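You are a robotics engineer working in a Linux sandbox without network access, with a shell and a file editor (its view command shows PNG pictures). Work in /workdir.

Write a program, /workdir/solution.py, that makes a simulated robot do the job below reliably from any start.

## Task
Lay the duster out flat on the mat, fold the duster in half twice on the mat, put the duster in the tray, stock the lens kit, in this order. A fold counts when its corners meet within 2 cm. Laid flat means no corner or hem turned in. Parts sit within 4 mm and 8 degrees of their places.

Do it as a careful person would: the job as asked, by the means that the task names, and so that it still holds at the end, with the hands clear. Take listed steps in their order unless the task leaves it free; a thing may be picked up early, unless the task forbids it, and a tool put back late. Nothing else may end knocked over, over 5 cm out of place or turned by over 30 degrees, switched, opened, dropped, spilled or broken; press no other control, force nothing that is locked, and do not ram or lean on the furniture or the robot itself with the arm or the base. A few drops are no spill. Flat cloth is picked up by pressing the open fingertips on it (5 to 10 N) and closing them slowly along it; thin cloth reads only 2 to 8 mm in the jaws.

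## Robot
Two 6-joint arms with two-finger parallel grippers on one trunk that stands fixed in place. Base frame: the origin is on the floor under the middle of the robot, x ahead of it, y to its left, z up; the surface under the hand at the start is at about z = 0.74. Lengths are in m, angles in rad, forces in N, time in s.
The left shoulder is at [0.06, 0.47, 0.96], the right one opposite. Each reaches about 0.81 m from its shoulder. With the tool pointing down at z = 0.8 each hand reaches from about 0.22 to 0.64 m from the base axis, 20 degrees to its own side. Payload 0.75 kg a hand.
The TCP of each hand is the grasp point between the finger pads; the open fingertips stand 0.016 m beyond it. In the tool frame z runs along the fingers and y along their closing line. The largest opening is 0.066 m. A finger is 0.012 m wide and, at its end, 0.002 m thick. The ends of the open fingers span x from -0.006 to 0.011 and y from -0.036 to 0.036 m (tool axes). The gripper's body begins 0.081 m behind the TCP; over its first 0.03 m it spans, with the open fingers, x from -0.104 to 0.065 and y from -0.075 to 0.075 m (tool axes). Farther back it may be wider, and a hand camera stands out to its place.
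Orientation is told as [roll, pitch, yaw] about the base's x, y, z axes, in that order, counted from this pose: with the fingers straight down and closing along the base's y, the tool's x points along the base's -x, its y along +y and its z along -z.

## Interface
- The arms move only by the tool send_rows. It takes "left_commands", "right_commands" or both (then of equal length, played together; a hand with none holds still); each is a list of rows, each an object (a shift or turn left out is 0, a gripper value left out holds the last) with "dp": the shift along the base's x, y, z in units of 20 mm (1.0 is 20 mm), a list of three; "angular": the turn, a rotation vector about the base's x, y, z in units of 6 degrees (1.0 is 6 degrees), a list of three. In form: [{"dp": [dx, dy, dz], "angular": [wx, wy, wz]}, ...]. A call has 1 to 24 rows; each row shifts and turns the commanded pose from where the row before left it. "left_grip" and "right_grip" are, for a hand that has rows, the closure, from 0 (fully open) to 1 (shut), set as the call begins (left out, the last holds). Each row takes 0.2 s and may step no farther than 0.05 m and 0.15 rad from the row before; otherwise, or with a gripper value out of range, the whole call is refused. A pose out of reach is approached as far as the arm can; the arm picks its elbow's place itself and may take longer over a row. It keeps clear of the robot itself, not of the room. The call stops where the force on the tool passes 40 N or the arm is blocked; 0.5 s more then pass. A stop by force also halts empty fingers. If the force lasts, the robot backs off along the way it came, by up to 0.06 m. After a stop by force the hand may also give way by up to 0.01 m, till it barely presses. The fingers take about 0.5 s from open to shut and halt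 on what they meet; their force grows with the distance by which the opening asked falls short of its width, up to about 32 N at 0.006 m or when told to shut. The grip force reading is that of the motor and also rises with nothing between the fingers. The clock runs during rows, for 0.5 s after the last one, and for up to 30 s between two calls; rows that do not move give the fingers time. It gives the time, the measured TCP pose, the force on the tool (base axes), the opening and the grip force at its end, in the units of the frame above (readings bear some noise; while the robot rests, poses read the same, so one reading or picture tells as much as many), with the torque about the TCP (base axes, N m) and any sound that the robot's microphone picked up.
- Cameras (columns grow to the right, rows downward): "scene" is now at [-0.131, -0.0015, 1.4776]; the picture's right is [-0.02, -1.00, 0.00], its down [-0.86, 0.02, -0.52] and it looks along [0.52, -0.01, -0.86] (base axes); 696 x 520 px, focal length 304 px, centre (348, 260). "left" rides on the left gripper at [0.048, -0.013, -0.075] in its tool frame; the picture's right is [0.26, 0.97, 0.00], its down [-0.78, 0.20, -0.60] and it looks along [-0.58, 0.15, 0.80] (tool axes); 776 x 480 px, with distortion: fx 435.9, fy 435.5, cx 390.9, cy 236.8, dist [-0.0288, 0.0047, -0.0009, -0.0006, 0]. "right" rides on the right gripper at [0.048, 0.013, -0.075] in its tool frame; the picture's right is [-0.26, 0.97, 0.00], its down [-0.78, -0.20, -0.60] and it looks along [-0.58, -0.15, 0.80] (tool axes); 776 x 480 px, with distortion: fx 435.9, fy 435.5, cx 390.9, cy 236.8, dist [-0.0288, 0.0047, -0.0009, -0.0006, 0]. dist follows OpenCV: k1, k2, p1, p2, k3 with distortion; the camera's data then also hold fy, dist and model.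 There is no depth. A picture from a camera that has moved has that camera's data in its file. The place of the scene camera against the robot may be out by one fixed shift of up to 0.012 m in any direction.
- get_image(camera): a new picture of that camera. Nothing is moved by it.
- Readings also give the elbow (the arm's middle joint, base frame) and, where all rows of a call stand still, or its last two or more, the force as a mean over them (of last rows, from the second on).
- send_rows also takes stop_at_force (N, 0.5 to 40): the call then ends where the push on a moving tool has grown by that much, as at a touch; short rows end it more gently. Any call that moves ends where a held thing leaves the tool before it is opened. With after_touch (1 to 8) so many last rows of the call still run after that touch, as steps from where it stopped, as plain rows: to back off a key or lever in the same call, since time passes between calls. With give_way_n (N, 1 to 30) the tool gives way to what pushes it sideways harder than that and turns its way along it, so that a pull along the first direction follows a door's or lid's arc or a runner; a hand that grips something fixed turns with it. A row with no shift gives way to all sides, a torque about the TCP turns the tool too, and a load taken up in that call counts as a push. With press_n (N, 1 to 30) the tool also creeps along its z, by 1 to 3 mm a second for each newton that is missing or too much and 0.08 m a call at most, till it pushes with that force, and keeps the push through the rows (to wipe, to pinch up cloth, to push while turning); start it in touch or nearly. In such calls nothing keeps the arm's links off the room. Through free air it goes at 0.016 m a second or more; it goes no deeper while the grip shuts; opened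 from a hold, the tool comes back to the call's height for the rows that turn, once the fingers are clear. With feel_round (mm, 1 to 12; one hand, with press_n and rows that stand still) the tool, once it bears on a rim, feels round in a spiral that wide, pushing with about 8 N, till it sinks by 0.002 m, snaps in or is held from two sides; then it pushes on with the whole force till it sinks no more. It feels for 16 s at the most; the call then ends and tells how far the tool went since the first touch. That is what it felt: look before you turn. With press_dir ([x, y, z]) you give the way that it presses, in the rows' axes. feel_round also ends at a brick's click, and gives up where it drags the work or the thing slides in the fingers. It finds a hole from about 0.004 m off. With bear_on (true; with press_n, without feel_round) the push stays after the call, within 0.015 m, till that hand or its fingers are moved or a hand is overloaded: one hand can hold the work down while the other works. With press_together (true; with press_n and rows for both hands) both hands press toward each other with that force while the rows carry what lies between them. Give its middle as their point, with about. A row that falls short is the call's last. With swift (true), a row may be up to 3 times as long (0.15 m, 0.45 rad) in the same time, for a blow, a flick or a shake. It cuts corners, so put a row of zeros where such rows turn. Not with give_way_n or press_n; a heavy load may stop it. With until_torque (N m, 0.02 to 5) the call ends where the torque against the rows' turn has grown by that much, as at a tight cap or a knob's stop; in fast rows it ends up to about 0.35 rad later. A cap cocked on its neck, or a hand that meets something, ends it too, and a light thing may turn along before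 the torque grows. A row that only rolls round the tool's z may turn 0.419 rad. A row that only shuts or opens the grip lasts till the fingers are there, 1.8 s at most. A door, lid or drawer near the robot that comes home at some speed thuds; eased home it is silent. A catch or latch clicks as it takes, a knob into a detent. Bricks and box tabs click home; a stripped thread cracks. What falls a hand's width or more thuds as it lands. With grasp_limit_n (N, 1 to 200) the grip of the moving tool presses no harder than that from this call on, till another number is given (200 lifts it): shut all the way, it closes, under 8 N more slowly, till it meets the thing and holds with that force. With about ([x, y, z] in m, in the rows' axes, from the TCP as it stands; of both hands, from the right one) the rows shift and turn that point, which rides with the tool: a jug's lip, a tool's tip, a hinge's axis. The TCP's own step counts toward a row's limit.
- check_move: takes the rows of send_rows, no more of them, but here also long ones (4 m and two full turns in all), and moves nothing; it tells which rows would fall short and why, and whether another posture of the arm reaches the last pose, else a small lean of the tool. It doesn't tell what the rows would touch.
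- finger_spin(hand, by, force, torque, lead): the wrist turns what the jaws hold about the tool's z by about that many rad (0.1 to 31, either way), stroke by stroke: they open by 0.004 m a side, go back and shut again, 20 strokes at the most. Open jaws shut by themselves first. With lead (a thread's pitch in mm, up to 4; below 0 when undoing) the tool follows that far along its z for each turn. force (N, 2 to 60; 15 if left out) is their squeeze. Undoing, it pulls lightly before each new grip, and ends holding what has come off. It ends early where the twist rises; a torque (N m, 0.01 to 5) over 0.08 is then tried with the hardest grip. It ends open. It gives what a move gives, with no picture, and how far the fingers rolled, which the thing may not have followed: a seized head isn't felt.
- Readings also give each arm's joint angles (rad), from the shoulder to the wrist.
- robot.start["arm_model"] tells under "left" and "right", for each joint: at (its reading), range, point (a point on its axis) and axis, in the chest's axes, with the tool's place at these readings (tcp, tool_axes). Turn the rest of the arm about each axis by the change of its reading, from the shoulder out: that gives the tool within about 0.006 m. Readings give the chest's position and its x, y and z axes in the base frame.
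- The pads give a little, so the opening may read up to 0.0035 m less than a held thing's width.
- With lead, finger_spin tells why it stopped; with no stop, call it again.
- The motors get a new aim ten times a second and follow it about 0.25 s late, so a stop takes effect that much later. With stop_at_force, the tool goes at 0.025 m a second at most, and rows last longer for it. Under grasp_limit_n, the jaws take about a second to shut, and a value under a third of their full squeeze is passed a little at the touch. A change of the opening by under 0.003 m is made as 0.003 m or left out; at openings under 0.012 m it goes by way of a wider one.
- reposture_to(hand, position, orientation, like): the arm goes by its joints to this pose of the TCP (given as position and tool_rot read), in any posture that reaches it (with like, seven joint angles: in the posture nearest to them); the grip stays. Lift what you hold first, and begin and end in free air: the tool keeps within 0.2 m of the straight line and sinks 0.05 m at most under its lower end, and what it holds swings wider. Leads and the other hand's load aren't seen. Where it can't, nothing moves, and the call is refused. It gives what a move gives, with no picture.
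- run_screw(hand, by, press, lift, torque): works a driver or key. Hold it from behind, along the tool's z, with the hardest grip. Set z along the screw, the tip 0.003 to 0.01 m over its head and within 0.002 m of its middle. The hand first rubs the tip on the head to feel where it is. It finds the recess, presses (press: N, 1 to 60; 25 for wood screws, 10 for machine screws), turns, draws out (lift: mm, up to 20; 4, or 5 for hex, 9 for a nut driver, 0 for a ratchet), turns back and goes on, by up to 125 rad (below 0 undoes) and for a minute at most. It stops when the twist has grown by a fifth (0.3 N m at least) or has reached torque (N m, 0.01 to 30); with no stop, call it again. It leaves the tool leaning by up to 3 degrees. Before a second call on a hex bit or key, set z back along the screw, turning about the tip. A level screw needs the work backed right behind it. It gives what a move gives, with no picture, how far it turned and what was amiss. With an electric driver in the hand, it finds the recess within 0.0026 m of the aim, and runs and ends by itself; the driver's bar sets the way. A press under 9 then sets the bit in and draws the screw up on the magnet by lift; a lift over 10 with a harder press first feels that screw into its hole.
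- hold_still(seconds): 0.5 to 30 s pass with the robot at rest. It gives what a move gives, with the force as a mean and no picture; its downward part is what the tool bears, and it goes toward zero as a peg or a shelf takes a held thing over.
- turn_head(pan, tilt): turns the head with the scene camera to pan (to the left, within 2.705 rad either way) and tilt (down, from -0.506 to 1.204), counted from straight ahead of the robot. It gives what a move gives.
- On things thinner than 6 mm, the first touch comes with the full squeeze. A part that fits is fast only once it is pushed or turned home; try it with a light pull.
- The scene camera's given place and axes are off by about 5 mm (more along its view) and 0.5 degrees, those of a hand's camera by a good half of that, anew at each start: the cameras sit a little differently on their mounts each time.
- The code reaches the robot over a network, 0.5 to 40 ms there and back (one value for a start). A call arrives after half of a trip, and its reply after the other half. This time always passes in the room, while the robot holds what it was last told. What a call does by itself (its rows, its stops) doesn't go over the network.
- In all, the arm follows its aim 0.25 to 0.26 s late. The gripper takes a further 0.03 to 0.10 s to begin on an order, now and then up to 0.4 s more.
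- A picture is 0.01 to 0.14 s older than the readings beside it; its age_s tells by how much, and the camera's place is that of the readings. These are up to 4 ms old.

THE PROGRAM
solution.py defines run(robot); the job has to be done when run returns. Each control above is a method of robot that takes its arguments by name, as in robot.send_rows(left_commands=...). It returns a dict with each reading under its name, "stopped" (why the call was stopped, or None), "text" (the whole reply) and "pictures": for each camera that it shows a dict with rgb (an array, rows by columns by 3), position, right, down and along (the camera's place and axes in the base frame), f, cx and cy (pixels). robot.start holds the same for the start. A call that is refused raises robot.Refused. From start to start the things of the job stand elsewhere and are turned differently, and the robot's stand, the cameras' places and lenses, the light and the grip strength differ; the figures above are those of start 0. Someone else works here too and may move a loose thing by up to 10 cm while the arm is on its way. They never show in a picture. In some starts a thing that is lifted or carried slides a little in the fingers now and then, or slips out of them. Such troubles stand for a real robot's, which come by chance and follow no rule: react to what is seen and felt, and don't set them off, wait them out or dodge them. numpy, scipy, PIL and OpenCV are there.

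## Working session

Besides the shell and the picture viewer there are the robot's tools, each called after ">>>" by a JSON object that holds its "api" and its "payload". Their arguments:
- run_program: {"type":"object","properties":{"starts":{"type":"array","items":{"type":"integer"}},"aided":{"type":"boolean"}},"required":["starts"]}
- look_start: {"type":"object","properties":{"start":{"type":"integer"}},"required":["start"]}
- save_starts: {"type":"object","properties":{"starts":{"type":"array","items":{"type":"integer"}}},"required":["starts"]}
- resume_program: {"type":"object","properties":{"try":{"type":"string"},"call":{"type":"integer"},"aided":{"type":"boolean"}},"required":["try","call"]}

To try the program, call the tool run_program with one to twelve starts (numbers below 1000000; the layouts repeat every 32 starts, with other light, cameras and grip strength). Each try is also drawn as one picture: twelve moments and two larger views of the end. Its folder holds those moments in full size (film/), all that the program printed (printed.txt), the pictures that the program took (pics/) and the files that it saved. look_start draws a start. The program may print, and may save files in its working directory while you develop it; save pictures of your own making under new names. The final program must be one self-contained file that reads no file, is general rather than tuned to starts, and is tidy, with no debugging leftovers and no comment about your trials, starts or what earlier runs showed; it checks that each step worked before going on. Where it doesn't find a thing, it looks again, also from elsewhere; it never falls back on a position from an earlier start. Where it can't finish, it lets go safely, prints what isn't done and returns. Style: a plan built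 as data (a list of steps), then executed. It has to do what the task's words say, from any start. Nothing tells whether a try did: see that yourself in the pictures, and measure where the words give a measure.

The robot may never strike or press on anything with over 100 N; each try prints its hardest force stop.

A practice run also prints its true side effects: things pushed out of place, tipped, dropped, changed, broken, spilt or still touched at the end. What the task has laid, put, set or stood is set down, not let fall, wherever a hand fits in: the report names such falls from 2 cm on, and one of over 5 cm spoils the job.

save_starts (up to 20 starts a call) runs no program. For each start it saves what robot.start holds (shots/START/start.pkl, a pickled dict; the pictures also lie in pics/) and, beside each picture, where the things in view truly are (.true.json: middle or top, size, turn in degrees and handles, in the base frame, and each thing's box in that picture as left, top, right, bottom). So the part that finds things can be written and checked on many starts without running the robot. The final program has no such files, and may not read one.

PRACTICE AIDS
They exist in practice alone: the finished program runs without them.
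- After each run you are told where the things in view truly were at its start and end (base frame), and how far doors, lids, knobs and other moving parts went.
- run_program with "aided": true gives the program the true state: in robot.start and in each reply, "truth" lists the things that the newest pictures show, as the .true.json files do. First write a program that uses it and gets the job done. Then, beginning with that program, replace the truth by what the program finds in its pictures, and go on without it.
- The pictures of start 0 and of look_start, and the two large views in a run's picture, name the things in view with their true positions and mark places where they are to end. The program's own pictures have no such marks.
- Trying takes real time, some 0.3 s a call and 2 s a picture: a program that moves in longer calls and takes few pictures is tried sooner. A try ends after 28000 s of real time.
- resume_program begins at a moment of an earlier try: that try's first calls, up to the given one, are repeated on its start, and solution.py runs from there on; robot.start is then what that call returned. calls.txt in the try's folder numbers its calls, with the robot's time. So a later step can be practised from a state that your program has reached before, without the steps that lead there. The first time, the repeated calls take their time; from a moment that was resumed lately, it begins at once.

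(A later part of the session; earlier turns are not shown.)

View /workdir/pics/a.png

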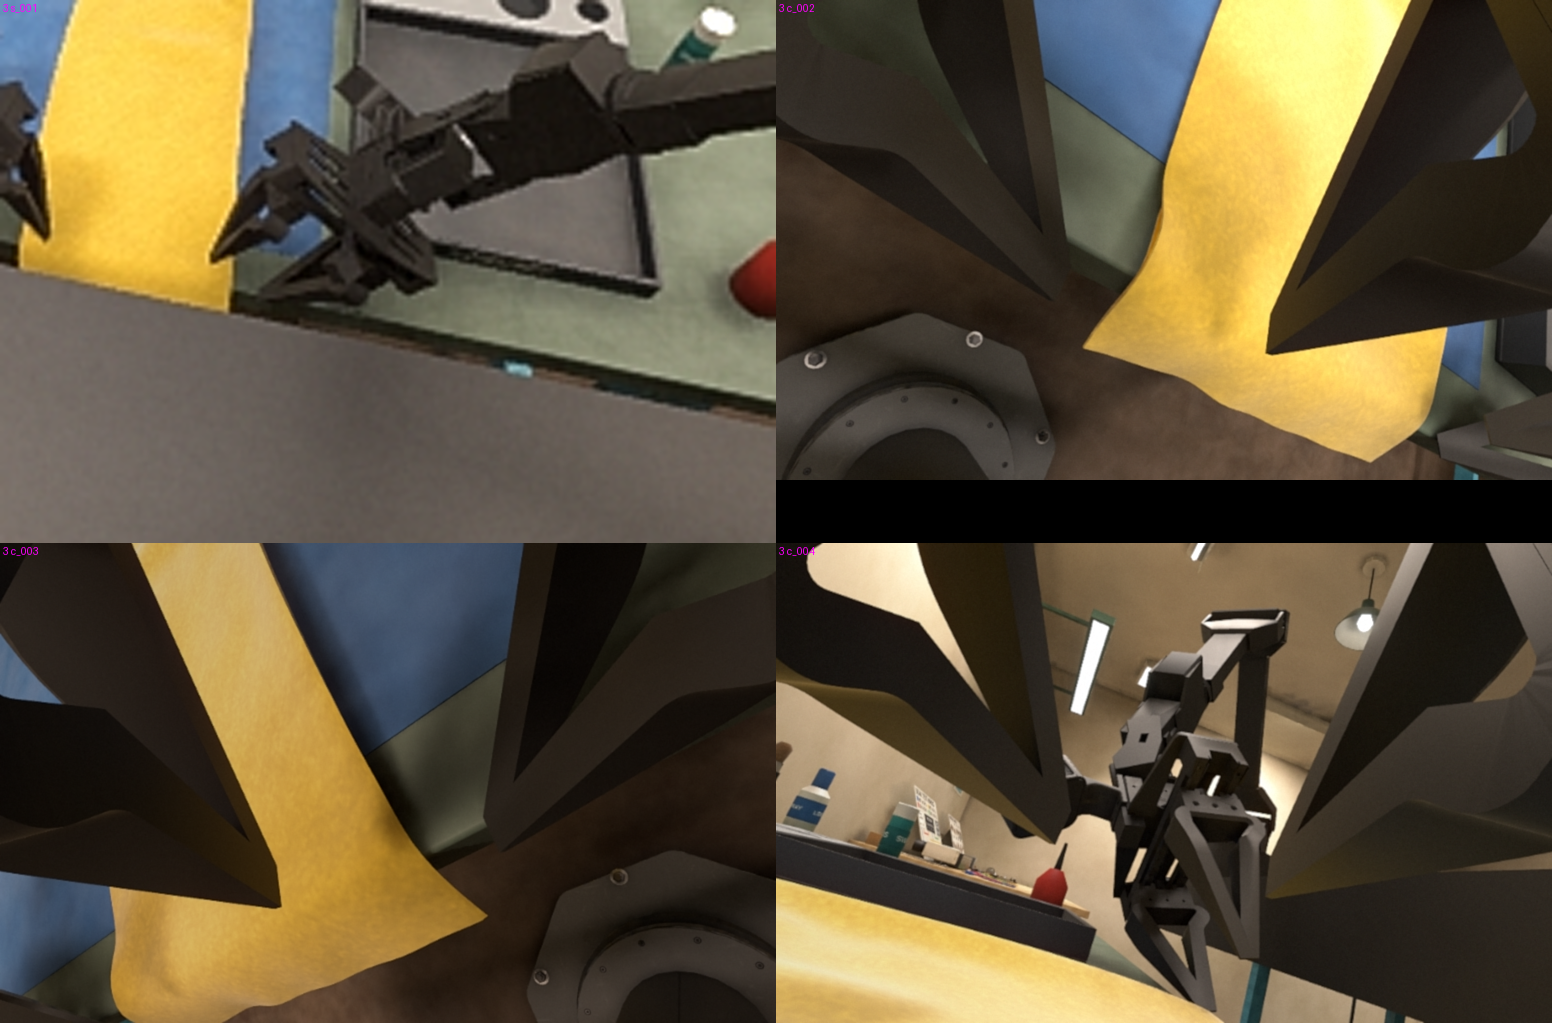

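```bash
cd /workdir; ls; wc -l src/*; cat build.sh; cat dev/g1.py; cat dev/l.sh
```

```text
__pycache__
build.sh
dev
pics
runs
shots
solution.py
src
start0
    79 src/05_dev.py
   135 src/10_geometry.py
   161 src/20_pictures.py
    54 src/25_fitting.py
   201 src/30_arms.py
   279 src/40_pinch.py
   439 src/50_spread.py
   222 src/60_fold.py
   175 src/75_kitsight.py
   251 src/80_kit.py
    47 src/85_tray.py
    58 src/90_plan.py
  2101 total
#!/bin/bash
# usage: build.sh [extra files] : development build
cd /workdir; cat src/05_dev.py src/[1-9]*.py "$@" > solution.py; echo; echo 'run = dev(run)' >> solution.py; python3 -m py_compile solution.py && echo built
MAXCALLS[0]=130
OVERHANG=0.036
def fold_once(rig, mat):
    sheet = sheet_seen(rig, mat, "before")
    along = heading_across(sheet)
    right, deeper = wrist_at_right(sheet.corners[1:3].mean(0) + 0.015 * towards(along), along, 11)
    wrists, inward = {"left": (along, 10), "right": right}, {"left": -towards(along), "right": towards(along)}
    borders = side_spots(rig, sheet, wrists)
    slack = np.clip(SIDE - norm(borders["left"] - borders["right"]) - 0.004, 0, 0.012)
    borders["right"] += deeper * inward["right"]
    touch_down(rig, {hand: borders[hand] + 0.011 * inward[hand] for hand in HANDS}, wrists, FOLD_OPENING, dict.fromkeys(HANDS, (0.003, 0.0014)))
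    shut_on(rig, HANDS); require_hold(rig)
    near = near_edge(mat) - OVERHANG + 0.011 + deeper
    width = span(rig) + 0.002 + slack
    reached = SHOULDER["left"][1] - np.sqrt(0.718 ** 2 - (near + span(rig) - SHOULDER["left"][0]) ** 2)
    end = np.array([near, max(mat[1] - MAT_HALF[1] + 0.04, -0.03, reached)])
    way, run, over, wrists, along = towards(-90), min(0.22, 0.285 - end[1]), 20, {"left": (0, 10), "right": (right[0] - along, 0)}, 0
    right, begun = rig.tips("right")[:2], heading(rig.tips("left") - rig.tips("right"))
    stations = [crest_poses(right, begun, width, 0.92, wrists)]
    stations += [crest_poses(right + share * (end - run * way - right), begun + share * (along - begun), width, 0.92, wrists) for share in np.linspace(0, 1, 7)[1:]]
    rig.move({hand: [station[hand] for station in stations] for hand in HANDS}, step=0.025)
    rig.settle(stations[-1], 0.003)
    rig.look('scene'); log("HUNG", own(), span(rig), width)
    course = [(1, 0.145, 0), (0.78, 0.118, 0.25), (0.52, 0.075, 0.6), (0.3, 0.035, 0.9), (0.14, 0.012, 1), (0, 0.01, 1)]
    stations = [crest_poses(end - share * run * way, along, width, TABLE + height, wrists, -tilt * over * way) for share, height, tilt in course]
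    rig.move({hand: [station[hand] for station in stations[:-1]] for hand in HANDS}, step=0.015)
    log("R low", rig.tips('left'), rig.tips('right'))
    rig.move(stations[-1], step=0.01)
    log("R low", rig.tips('left'), rig.tips('right'))
    rig.move(stations[-1])
    sv(rig,'down'); log("DOWN", _calls[0], own(), span(rig), rig.tips('left'), rig.tips('right'))
    rig.stay(HANDS, grip=dict.fromkeys(HANDS, 0.02))
    rig.shift({hand: at(0.02 * way, 0.012) for hand in HANDS}, step=0.01)
    rig.shift({hand: at(0.02 * way, 0.03) for hand in HANDS}, step=0.01, grip=dict.fromkeys(HANDS, FULL_OPENING))
    rig.rise(HANDS, 0.86)
    rig.park(); sv(rig,'free'); log('R free',_calls[0],own(),gaps())


def slanted(hand, roll, tilt, ahead):
    return np.r_[roll * SIDE_OF[hand], tilt * towards(-ahead * SIDE_OF[hand])]

def jaw_pose(hand, tip, back=0.0, opening=0.05):
    wrist = slanted(hand, 0, 42, 110)
    axes = tool_axes(*wrist)
    return np.r_[tip - axes @ [0, SIDE_OF[hand] * opening / 2, FINGERTIP + back], wrist]

def overhang_seen(rig, mat, hand):
    view = rig.look(hand)
    border = view.on_plane(mat_border(view.rgb))
    near = border[(np.abs(border[:, 0] - mat[0] + MAT_HALF[0]) < 0.02) & (np.abs(border[:, 1] - mat[1]) < MAT_HALF[1] - 0.02)]
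    edge = np.median(near[:, 0]) - 0.025 if len(near) > 5 else near_edge(mat)
    chart = view.from_above([edge, rig.tips(hand)[1] - 0.03 * SIDE_OF[hand]], 0.06, 0.0005, TABLE - 0.005)
    r, g, b = channels(chart.rgb)
    places = chart.places(pixels_of(largest(opened(duster_mask(chart.rgb) & (g - b > 0.3 * r), 5))))
    corner = places[np.argsort(places @ [-1, SIDE_OF[hand]])[-6:]].mean(0)
    im=view.rgb.copy(); _dots(view,[at(corner,TABLE-0.005)],im,(255,0,255)); _dots(view,own(),im,(255,0,0)); _dots(view,[[edge,y,TABLE] for y in np.arange(-0.1,0.4,0.01)],im,(0,255,0)); save('c',im,text=hand)
    log('R seen',hand,len(near),edge,corner,own()[:,:][np.argsort(own()[:,0])[:2]]); dump('edge',(view.rgb,view.position,view.axes,view.lens,view.distortion,hand,own()))
    return edge, corner

def run(robot):
    rig,mat=resumed(robot)
    fold_once(rig,mat)
    c=own(); far=c[np.argsort(c[:,0])[2:]].mean(0); c=c[np.argsort(c[:,0])[:2]]
    corner={'left':c[:,1].max(),'right':c[:,1].mean()-0.158}
    tip={h:np.array([near_edge(mat)-0.018,corner[h],TABLE-0.014]) for h in HANDS}
    rig.move({h:[jaw_pose(h,tip[h],0.16),jaw_pose(h,tip[h],0.05)] for h in HANDS},exact=True,grip=dict.fromkeys(HANDS,0.05))
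    seen={h:overhang_seen(rig,mat,h) for h in HANDS}
    tip={h:np.array([seen[h][0]-0.019,seen[h][1][1],TABLE-0.016]) for h in HANDS}
    rig.settle({h:jaw_pose(h,tip[h],0.028) for h in HANDS},0.002,exact=True)
    log('R CALL',_calls[0])
    for h in HANDS: overhang_seen(rig,mat,h)
    poses={h:jaw_pose(h,tip[h]) for h in HANDS}
    for _ in range(2):
        ok=rig.move(poses,step=0.006,exact=True,stop_at_force=10)
        log('R at',_calls[0],ok,[rig.pose(h)-poses[h] for h in HANDS],[rig.force(h) for h in HANDS])
    for h in HANDS: save('c',rig.look(h).rgb,text=f'{h} 0')
    rig.stay(HANDS,grip=dict.fromkeys(HANDS,0),grasp_limit_n=30)
    rig.stay(HANDS,grip=dict.fromkeys(HANDS,0),grasp_limit_n=200)
    for h in HANDS: save('c',rig.look(h).rgb,text=f'{h} shut')
    log('R shut',_calls[0],[rig.width(h) for h in HANDS],own(),[rig.tips(h) for h in HANDS])
    require_hold(rig)
    start={h:rig.tips(h) for h in HANDS}
    shift=np.array([far[0]-0.013-start['left'][0],far[1]-c[:,1].mean(),0])
    course=[(0.1,0.05,25,45,105),(0.3,0.1,60,50,97),(0.5,0.125,90,50,90),(0.7,0.09,115,48,88),(0.87,0.045,140,44,86),(1,0.014,150,42,85)]
    def pose(h,s,z,*w):
        wrist=slanted(h,*w); return np.r_[at(start[h]+s*shift,TABLE+z)-FINGERTIP*tool_axes(*wrist)[:,2],wrist]
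    for h in HANDS: log('R ik',[posture(h,pose(h,*st)[:3],tool_axes(*pose(h,*st)[3:]))[0][2:].round(1) for st in course])
    for part in (course[:3],course[3:5],course[5:]):
        ps={h:[pose(h,*st) for st in part] for h in HANDS}
        ok=rig.move(ps,step=0.02,exact=True)
        for h in HANDS: save('c',rig.look(h).rgb,text=f'{h} {part[-1]}')
        sv(rig); log('R carry',_calls[0],ok,[rig.pose(h)-ps[h][-1] for h in HANDS],[rig.width(h) for h in HANDS],own())
    rig.move({h:ps[h][-1] for h in HANDS},exact=True)
    rig.stay(HANDS,grip=dict.fromkeys(HANDS,0.012))
    rig.shift({h:-0.05*rig.tool(h)[1][:,2] for h in HANDS},step=0.008)
    rig.shift({h:0.06*UP for h in HANDS})
    sv(rig); log('R end',own(),gaps())
    for h in HANDS: save('c',rig.look(h).rgb,text=f'{h} end')
#!/bin/bash
cd /workdir; date; d=$(ls -d runs/*_start${2:-3} | tail -1); echo $d; grep -E "^(R |BARE|SLID|LIFTED|TOUCH|SHUT|HUNG|DOWN|Trace|.*Error|.*Failed|.*Refused)" $d/log.txt | cut -c1-260 | head -50; n=$(basename $d | cut -c1-3); python3 dev/m.py ${n}_${2:-3} 5 384 ${1:-c,h,s}
```

```bash
cd /workdir; cat src/10_geometry.py src/30_arms.py src/05_dev.py
```

```text
"""Spread the duster, fold it twice, lay it in the tray and stock the lens kit.

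Lengths are in metres, angles in degrees, places in the base frame.  A hand's
pose is (x, y, z, yaw, lean_x, lean_y): the jaws close at right angles to the
heading yaw, and the fingers lean from straight down towards (lean_x, lean_y).
"""
from dataclasses import dataclass
from functools import partial
from itertools import permutations

import cv2
import numpy as np
from numpy.linalg import norm
from scipy.ndimage import gaussian_filter1d, minimum_filter1d
from scipy.optimize import least_squares
from scipy.spatial.transform import Rotation

HANDS = ("left", "right")
SIDE_OF = {"left": 1, "right": -1}
SHOULDER = {"left": np.array([0.06, 0.47, 0.96]), "right": np.array([0.06, -0.47, 0.96])}
UPPER_ARM, FOREARM, WRIST_TO_TCP = 0.3059, 0.3, 0.2
FINGERTIP, FULL_OPENING = 0.016, 0.066
PARKED = {"left": (0.25, 0.45, 1.05, -10, 10, 0), "right": (0.25, -0.33, 1.05, 30, 9, 5)}
POSE_SCALE = np.array([1, 1, 1, 0.002, 0.002, 0.002])
UP = np.array([0.0, 0.0, 1.0])
FINGERS_DOWN = np.diag([-1.0, 1.0, -1.0])

TABLE = 0.741
MAT_HALF = np.array([0.19, 0.20])
SIDE = 0.316


class Failed(Exception):
    """A step could not be done."""


# ---------------------------------------------------------------- geometry

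def unit(v):
    return np.asarray(v, float) / norm(v)


def heading(v):
    return np.degrees(np.arctan2(v[1], v[0]))


def towards(angle):
    return np.array([np.cos(np.radians(angle)), np.sin(np.radians(angle))])


def wrap(angle):
    return (angle + 180) % 360 - 180


def at(p, z):
    return np.array([p[0], p[1], z], float)


def bearing(hand, p):
    return heading((p[0] - SHOULDER[hand][0], p[1] - SHOULDER[hand][1]))


def turn(rotvec):
    return Rotation.from_rotvec(rotvec).as_matrix()


def turn_between(a, b):
    return Rotation.from_matrix(b @ a.T).as_rotvec()


def leaning(lean_x, lean_y):
    return turn(np.radians([lean_y, -lean_x, 0]))


def tool_axes(yaw, lean_x, lean_y):
    return leaning(lean_x, lean_y) @ turn(UP * np.radians(yaw)) @ FINGERS_DOWN


def lowest_edge(axes):
    """Where the fingertips first meet the table, from the TCP."""
    return axes @ [np.interp(-axes[2, 0], [-0.15, 0.15], [-0.003, 0.0075]), 0, FINGERTIP]


def tips_at(p, z, yaw, tilt=0, lean=None):
    """The pose with the fingertips over p at height z, tilted towards the heading lean (or yaw)."""
    wrist = np.r_[yaw, tilt * towards(yaw if lean is None else lean)]
    return np.r_[at(p, z) - lowest_edge(tool_axes(*wrist)), wrist]


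def posture(hand, p, axes):
    """Joint angles (rad) for a pose, and the tool's twist per radian of each joint."""
    shoulder, along = SHOULDER[hand], axes[:, 2]
    wrist = p - WRIST_TO_TCP * along
    span = wrist - shoulder
    length = np.clip(norm(span), 0.05, UPPER_ARM + FOREARM - 1e-4)
    outward = unit(at(span, 0))
    sideways = np.cross(UP, outward)
    lean = np.arctan2(span @ outward, span[2]) - np.arccos(
        (UPPER_ARM ** 2 + length ** 2 - FOREARM ** 2) / (2 * UPPER_ARM * length))
    bend = np.arccos((length ** 2 - UPPER_ARM ** 2 - FOREARM ** 2) / (2 * UPPER_ARM * FOREARM))
    elbow = shoulder + UPPER_ARM * (outward * np.sin(lean) + UP * np.cos(lean))
    forearm = outward * np.sin(lean + bend) + UP * np.cos(lean + bend)
    hinge = unit(np.cross(forearm, along) + 1e-9)
    angles = np.array([
        np.arctan2(span[1], span[0]), lean, bend,
        np.arctan2(sideways @ along, np.cross(sideways, forearm) @ along),
        np.arccos(np.clip(forearm @ along, -1, 1)),
        np.arctan2(np.cross(hinge, axes[:, 1]) @ along, hinge @ axes[:, 1])])
    about = np.array([UP, sideways, sideways, forearm, hinge, along])
    levers = p - np.array([shoulder, shoulder, elbow, wrist, wrist, wrist])
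    return angles, np.c_[about, np.cross(about, levers)].T


def reachable(hand, pose, least_bend=0.4):
    """Whether a pose keeps clear of joint limits, full stretch and a straight wrist."""
    angles, _ = posture(hand, np.asarray(pose[:3], float), tool_axes(*pose[3:]))
    roll = 2.7 if pose[2] > 0.9 else 1.5
    return bool(np.all(angles > [-1.7, -1.5, least_bend, -roll, 0.22, -2.85])
                and np.all(angles < [1.7, 1.37, 2.45, roll, 2.05, 2.85]))


def leant(pose, lean):
    """The pose with that much more lean, turned about the fingertips."""
    wrist = pose[3:] + np.r_[0, lean]
    return np.r_[pose[:3] + FINGERTIP * (tool_axes(*pose[3:]) - tool_axes(*wrist))[:, 2], wrist]


def within_reach(hand, pose):
    """The pose with the least added lean at which it is reachable; high up, with room to spare."""
    outward = towards(bearing(hand, pose))
    for least_bend in (np.interp(pose[2], [0.83, 0.95], [0.4, 0.75]), 0.55, 0.4, 0.25):
        for extra in sorted(range(-40, 82, 2), key=abs):
            if reachable(hand, leant(pose, extra * outward), least_bend):
                return leant(pose, extra * outward)
    return pose


# ---------------------------------------------------------------- the robot

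class Rig:
    """Moves the arms and takes pictures, correcting both by what calibrate found."""

    def __init__(self, robot):
        self.robot, self.state = robot, robot.start
        self.errors = {camera: np.zeros(9) for camera in ("scene", *HANDS)}
        self.random = np.random.default_rng(0)
        self.backdrop = None
        self.trail = dict.fromkeys(HANDS, 1)  # 1 where held cloth leaves the jaws towards the heading yaw, else -1

    def reading(self, hand):
        axes = Rotation.from_euler("xyz", self.state[hand + "_tool_rot"]).as_matrix() @ FINGERS_DOWN
        return np.array(self.state[hand + "_position"]), axes

    def corrected(self, hand, p, axes, sign=1):
        twist = sign * posture(hand, p, axes)[1] @ self.errors[hand][:6]
        return p + twist[3:], turn(twist[:3]) @ axes

    def tool(self, hand):
        return self.corrected(hand, *self.reading(hand))

    def tips(self, hand):
        p, axes = self.tool(hand)
        return p + FINGERTIP * axes[:, 2]

    def pose(self, hand):
        p, axes = self.tool(hand)
        lean = np.degrees(np.arccos(np.clip(-axes[2, 2], -1, 1))) * towards(heading(axes[:, 2]))
        yaw, ahead = heading((leaning(*lean).T @ axes)[:, 1]) - 90, bearing(hand, p)
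        return np.r_[p, ahead + wrap(yaw - ahead), lean]

    def width(self, hand):
        return self.state[hand + "_width"]

    def force(self, hand):
        return np.array(self.state[hand + "_contact_force"])

    def shot(self, camera):
        """An uncorrected view, and a function that corrects it for given errors."""
        view = View.of(self.robot.get_image(camera=camera)["pictures"][camera])
        if camera == "scene":
            return view, lambda errors: view.moved(errors[:6], view.position)
        p, axes = self.reading(camera)
        twists = posture(camera, p, axes)[1]
        return view, lambda errors: view.moved(
            twists @ errors[:6] + np.r_[0, 0, 0, axes @ errors[6:]], p)

    def look(self, camera):
        return self.shot(camera)[1](self.errors[camera])

    def send(self, rows, grip=None, **options):
        """Play rows of (shift, turn) for each hand; grip gives openings. True if all were played."""
        for hand, opening in (grip or {}).items():
            options[hand + "_grip"] = 1 - opening / FULL_OPENING
        for first in range(0, max(map(len, rows.values())), 24):
            commands = {hand + "_commands": [{"dp": list(shift / 0.02), "angular": list(np.degrees(spin) / 6)}
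                                             for shift, spin in steps[first:first + 24]]
                        for hand, steps in rows.items()}
            self.state = self.robot.send_rows(**commands, **options)
            show(self, rows)  #D
            if self.state["stopped"] or "short by" in self.state["text"]:
                return False
        return True

    def shift(self, shifts, step=0.02, rows=1, **options):
        rows = max(rows, *(int(np.ceil(norm(shift) / step)) for shift in shifts.values()))
        return self.send({hand: [(np.asarray(shift, float) / rows, np.zeros(3))] * rows
                          for hand, shift in shifts.items()}, **options)

    def stay(self, hands, rows=1, **options):
        return self.shift({hand: np.zeros(3) for hand in hands}, rows=rows, **options)

    def rows_through(self, paths):
        rows = {}
        for hand, poses in paths.items():
            stations = [self.reading(hand)] + [self.corrected(hand, pose[:3], tool_axes(*pose[3:]), -1) for pose in poses]
            rows[hand] = [(b[0] - a[0], turn_between(a[1], b[1])) for a, b in zip(stations, stations[1:])]
        split = {hand: [] for hand in rows}
        for together in zip(*rows.values()):
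            parts = 1 + int(max(max(norm(shift) / 0.049, norm(spin) / 0.145) for shift, spin in together))
            for hand, (shift, spin) in zip(rows, together):
                split[hand] += [(shift / parts, spin / parts)] * parts
        return split

    def move(self, paths, step=0.04, exact=False, **options):
        """Take each hand through its poses (one, or as many as the other's), leaning it where reach needs that."""
        paths = {hand: np.vstack([self.pose(hand), path]) for hand, path in paths.items()}
        for hand, path in paths.items():
            ahead = np.full(len(path), path[1, 3]) if exact else bearing(hand, path.T)
            path[:, 3] = ahead + wrap(path[:, 3] - ahead)
        dense = {hand: [] for hand in paths}
        for leg in range(1, max(map(len, paths.values()))):
            count = 1 + int(max(max(norm(change[:3]) / step, norm(change[3:]) / 6)
                                for change in (path[leg] - path[leg - 1] for path in paths.values())))
            for hand, path in paths.items():
                dense[hand] += [pose if exact else within_reach(hand, pose)
                                for pose in np.linspace(*path[leg - 1:leg + 1], count + 1)[1:]]
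        for _ in range(5):
            if self.send(self.rows_through(dense), **options):
                return True
            done = np.argmin(sum(norm((np.array(poses) - self.pose(hand)) * POSE_SCALE, axis=1)
                                 for hand, poses in dense.items()))
            dense = {hand: poses[done + 2:] for hand, poses in dense.items()}
            if "left the tool" not in (self.state["stopped"] or "left the tool") or not any(dense.values()):
                break
        return False

    def settle(self, poses, within=0.0015, exact=False, **options):
        """Repeat a short move till the soft joints have really got there, or what lies below holds the hand up."""
        poses = {hand: np.array(pose if exact else within_reach(hand, pose)) for hand, pose in poses.items()}
        for attempt in range(4):
            for hand, pose in poses.items():
                if attempt and self.force(hand)[2] > 12:
                    pose[2] = max(pose[2], self.pose(hand)[2])
            misses = [self.pose(hand) - pose for hand, pose in poses.items()]
            if all(norm(miss[:3]) < within and norm(miss[3:]) < 500 * within for miss in misses):
                break
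            self.move(poses, step=0.02, exact=exact, **options)

    def miss(self, hand, pose):
        """The turn and the shift that would take a hand to a pose."""
        p, axes = self.tool(hand)
        return np.r_[turn_between(axes, tool_axes(*pose[3:])), pose[:3] - p]

    def swoop(self, fixes, drop, deeper=0.0, **options):
        """Back off with every joint and come straight down again, moved by a fix, so that the joints stick as before."""
        rows = {}
        for hand, fix in fixes.items():
            twists = posture(hand, *self.reading(hand))[1]
            rates = np.linalg.solve(twists, np.r_[0, 0, 0, UP])
            way = np.where(np.abs(rates) > 0.5, np.sign(rates), [-1, 1, 1, 1, 1, 1])
            up = np.r_[0, 0, 0, UP] * drop
            aside = twists @ (way * np.radians([1.2, 0.8, 0.8, 3, 3, 3]))
            aside[5] = 0.006
            steps = [up, aside] + [(fix - aside) / 2] * 2 + [-up / 3] * round(3 + 3 * deeper / drop)
            rows[hand] = [(step[3:], step[:3]) for step in steps]
        return self.send(rows, **options)

    def rise(self, hands, z):
        self.shift({hand: UP * max(0.0, z - self.pose(hand)[2]) for hand in hands}, step=0.03)

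    def park(self, hands=HANDS):
        away = [hand for hand in hands if norm(self.pose(hand)[:3] - PARKED[hand][:3]) > 0.04]
        if away:
            self.move({hand: [np.r_[self.pose(hand)[:2], max(self.pose(hand)[2], 0.93), self.pose(hand)[3:]],
                              PARKED[hand]] for hand in away})

    def calibrate(self, shots, mat):
        """Refine the errors of joints and cameras, and the mat's place, by views of the mat's border."""
        joints = np.r_[np.radians([0.5, 0.5, 0.5, 2, 2, 3]), [0.0005] * 3]
        spread = np.r_[np.radians([0.5] * 3), [0.01] * 6, joints, joints]
        cameras = ("scene", *HANDS)
        known = np.array([self.errors[camera] for camera in cameras])
        seen = [(cameras.index(camera), correct, mat_border(view.rgb)) for camera, view, correct in shots]

        def misfit(x):
            errors = known + (x[2:] * spread).reshape(3, 9)
            return np.concatenate([off_border(correct(errors[i]), pixels, mat + x[:2] / 100) * 0.2
                                   for i, correct, pixels in seen if len(pixels) > 20] + [x[2:] * 0.5])

        x = least_squares(misfit, np.zeros(29), loss="soft_l1", f_scale=0.5).x
        self.errors = dict(zip(cameras, known + (x[2:] * spread).reshape(3, 9)))
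        log("calibrated", mat + x[:2] / 100, [(c, np.degrees(e[:6]).round(2).tolist(), (e[6:] * 1000).round(1).tolist()) if c != "scene" else (np.degrees(e[:3]).round(2).tolist(), (e[3:6] * 1000).round(1).tolist()) for c, e in self.errors.items()], "rms px", np.sqrt(np.mean(misfit(x)[:-27] ** 2)) * 5, [len(s[2]) for s in seen])  #D
        return mat + x[:2] / 100


SURVEY = [
    {"left": (-0.08, 0.17, 0.97, -55, 0, 0), "right": (-0.17, -0.24, 0.97, 50, 6, 8)},
    {"left": (0.02, 0.20, 0.88, -115, 0, 0), "right": (-0.13, -0.20, 0.88, 5, 20, 2)},
    {"left": (0.0, 0.07, 0.88, 15, 10, 3), "right": (-0.15, -0.22, 0.88, 95, 0, 15)},
]


def survey(rig):
    """Find the mat, and calibrate the arms and cameras on it. Returns its centre."""
    rig.move({hand: PARKED[hand] for hand in HANDS}, grip=dict.fromkeys(HANDS, FULL_OPENING))
    for pan, tilt in [(0.22, 0.9), (0.0, 1.0), (0.45, 0.9)]:
        rig.state = rig.robot.turn_head(pan=pan, tilt=tilt)
        shots = [("scene", *rig.shot("scene"))]
        table = shots[0][1].from_above([0.5, 0.2], 0.45, 0.002)
        places = table.places(pixels_of(mat_mask(table.rgb)))
        if len(places) and np.all(np.abs(np.ptp(places, axis=0) - 2 * MAT_HALF) < 0.06):
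            break
    else:
        raise Failed("the mat was not found")
    mat, rig.backdrop = (places.min(0) + places.max(0)) / 2, shots[0][1].rgb
    fingers = {hand: [] for hand in HANDS}
    for poses in SURVEY:
        rig.move({hand: np.add(pose, [*mat, 0, 0, 0, 0]) for hand, pose in poses.items()})
        rig.stay(HANDS)
        for hand in HANDS:
            shots.append((hand, *rig.shot(hand)))
            fingers[hand].append(shots[-1][1].in_frame(*rig.reading(hand)))
    for hand in HANDS:
        rig.errors[hand][6:] = camera_offset(fingers[hand])
    log("OFFSETS", [rig.errors[hand][6:] * 1000 for hand in HANDS])  #D
    return rig.calibrate(shots, mat)
import time, pickle, traceback
import numpy as np, cv2
_T0=time.time(); _log=open('log.txt','w'); _N=[0]; TRUTH={}; _calls=[0]; MAXCALLS=[150]
def _f(x):
    if isinstance(x,np.ndarray): return np.round(x,3).tolist()
    if isinstance(x,(float,np.floating)): return round(float(x),4)
    if isinstance(x,(list,tuple)): return [_f(y) for y in x]
    if isinstance(x,dict): return {k:_f(y) for k,y in x.items()}
    return x
def log(*a): print(*[_f(x) for x in a],file=_log,flush=True)
def show(rig,hands):
    L=rig.state
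    log('  >',_calls[0],L['time'],*[f"{h[0]} {_f(rig.pose(h)[:3])} {rig.pose(h)[3:].round().astype(int).tolist()} F{L[h+'_contact_force']} w{L[h+'_width']}/{L[h+'_grip_force']}" for h in hands],(L['stopped'] or '')[:100],'SHORT '+L['text'][L['text'].find('short by')-90:][:160].replace('\n',' ') if 'short by' in L['text'] else '')
def save(name,rgb,marks=(),text='',scale=1):
    im=cv2.resize(np.ascontiguousarray(rgb),None,fx=scale,fy=scale,interpolation=cv2.INTER_CUBIC)
    for i,m in enumerate(marks):
        if np.abs(m).max()<1e4: cv2.drawMarker(im,tuple(int(round((v+0.5)*scale)) for v in m),[(255,0,255),(0,255,0),(255,0,0),(0,255,255)][i%4],0,9,1)
    if im.shape[:2]==(480,776): im=np.ascontiguousarray(im[::-1,::-1])
    cv2.putText(im,text,(2,im.shape[0]-6),0,0.5,(255,255,255))
    _N[0]+=1; cv2.imwrite(f'{name}_{_N[0]:03d}.png',im[...,::-1]); log('  pic',f'{name}_{_N[0]:03d}',text,'rt',round(time.time()-_T0))
def dump(name,obj): pickle.dump(obj,open(f'{name}_{_N[0]:03d}_{_calls[0]}.pkl','wb'))
class Spy:
    def __init__(s,r): s._r=r; s.start=r.start; s.Refused=r.Refused; s._t(r.start)
    def _t(s,o):
        for t in o.get('truth') or []: TRUTH[t['name']+('2' if t['name']=='tray' and 'top' in t else '')]=t
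    def __getattr__(s,k):
        def f(**kw):
            _calls[0]+=1; assert _calls[0]<MAXCALLS[0],'too many calls'; o=getattr(s._r,k)(**kw); s._t(o); return o
        return f
def dev(fn):
    def run(robot):
        try: fn(Spy(robot))
        except Exception: log(traceback.format_exc()); print('EXC')
    return run
def own(): return np.array(TRUTH['duster']['own_corners']) if 'duster' in TRUTH else np.zeros((0,3))
def off_corner(p):
    c=own()
    if not len(c): return None
    d=np.linalg.norm(c[:,:len(p)]-p,axis=1); return (int(d.argmin()),round(d.min()*1000))
def hp(rig,h,text=''):
    v=rig.look(h); p,a=rig.tool(h); w=rig.width(h)/2; im=v.rgb.copy()
    for c in own(): cv2.drawMarker(im,tuple(int(x) for x in np.clip(v.project(c),-999,999)),(255,0,0),0,9,1)
    save('h',np.ascontiguousarray(im[::-1,::-1][130:480,160:620]),text=f"{h[0]} {text} w{rig.width(h)*1000:.1f} {off_corner(rig.tips(h))}")
def vp(view,chart,text,marks=()):
    im=chart.rgb.copy(); t=TRUTH.get('duster')
    for i,c in enumerate(own()): cv2.circle(im,tuple(int(round(x)) for x in chart.pixels(view.on_plane(view.project(c)))),2,(255,0,0),-1)
    log('TOP',text,t and (t['own_corners'],t['lies_open'],t['top_z']))
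    save('v',im,[chart.pixels(m) for m in marks],f"{text} {t and t['lies_open']}")
def _dots(v,pts,im,col):
    for q in v.project(np.array(pts)): cv2.circle(im,tuple(np.clip(q,-999,1999).round().astype(int).tolist()),1,col,-1)
def kp(v,p,foot,axis,text):
    im=(255*(v.rgb/255.)**0.7).astype(np.uint8); front,side,d,h=[a[0] for a in facing(v,foot[None],axis[None])]
    z,r,sl,_=p.slices(0.004).T; g=np.arccos(np.clip((r+sl*(h-z))/d,-1,1))
    pts=[foot+zz*axis+rr*(np.cos(a)*front+np.sin(a)*side) for sg in (1,-1) for zz,rr,a in zip(z,r,sg*g)]
    pts+=[foot+zz*axis+rr*(np.cos(a)*front+np.sin(a)*side) for zz,rr in [(0,p.radius)]+[(b[0],b[2]) for b in p.bands] for a in np.linspace(-1.1,1.1,7)]
    _dots(v,pts,im,(0,255,0)); save('k',im,text=text); log('KP',p.name,text)
def kr(v,rack,text):
    im=v.rgb.copy(); _dots(v,placed(rack_edges(0),rack)[0],im,(255,0,255)); save('k',im,text=text); log('KR',rack,text)
def true_gap(p):
    if p.name not in TRUTH or 'tray' not in TRUTH: return None
    tr=TRUTH['tray']; yaw=tr['yaw']+90; r0=np.r_[np.array(tr['centre'][:2])+0.108*towards(yaw),RACK_TOP,yaw]; t=TRUTH[p.name]
    return ((hole_of(p,r0)-np.r_[t['centre'][:2],t['foot_top_z'][0]])*1000).round(),t['tilt']
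def sv(rig,t=''): save('s',rig.look('scene').rgb[120:400,200:580],scale=1.5,text=t)
def spread_of():
    c=own()
    if not len(c): return None
    return (np.linalg.norm(c[:,None,:2]-c[:,:2],axis=2).max()*1000).round(), ((c-[*c[0,:2],TABLE])*1000).round().astype(int).tolist()
def gaps():
    c=own()
    if not len(c): return None
    d=np.linalg.norm(c[:,None,:2]-c[:,:2],axis=2); return (np.sort(d,axis=1)[:,1:].max(0)*1000).round().tolist(), TRUTH['duster']['lies_open'], TRUTH['duster']['top_z']
def sv2(rig,t=''): save('s',rig.look('scene').rgb[0:360,170:530],text=t)
def closeups(rig,mat):
    sh=sheet_seen(rig,mat,'pre'); c=sh.corners[0]; out=[]
    for yaw,tilt in [(-90,35),(-135,35)]:
        if wrist_for('left',c,yaw,0,tilt) is None and yaw==-135: tilt=15
        v=look_closely(rig,{'left':c},{'left':(yaw,tilt)})['left']; out.append((v.rgb,v.position,v.axes,v.lens,v.distortion))
        im=v.rgb.copy(); _dots(v,own(),im,(255,0,0)); save('c',im,text=f'{yaw} {gaps()}')
    dump('close',(out,own(),sh.corners))
```

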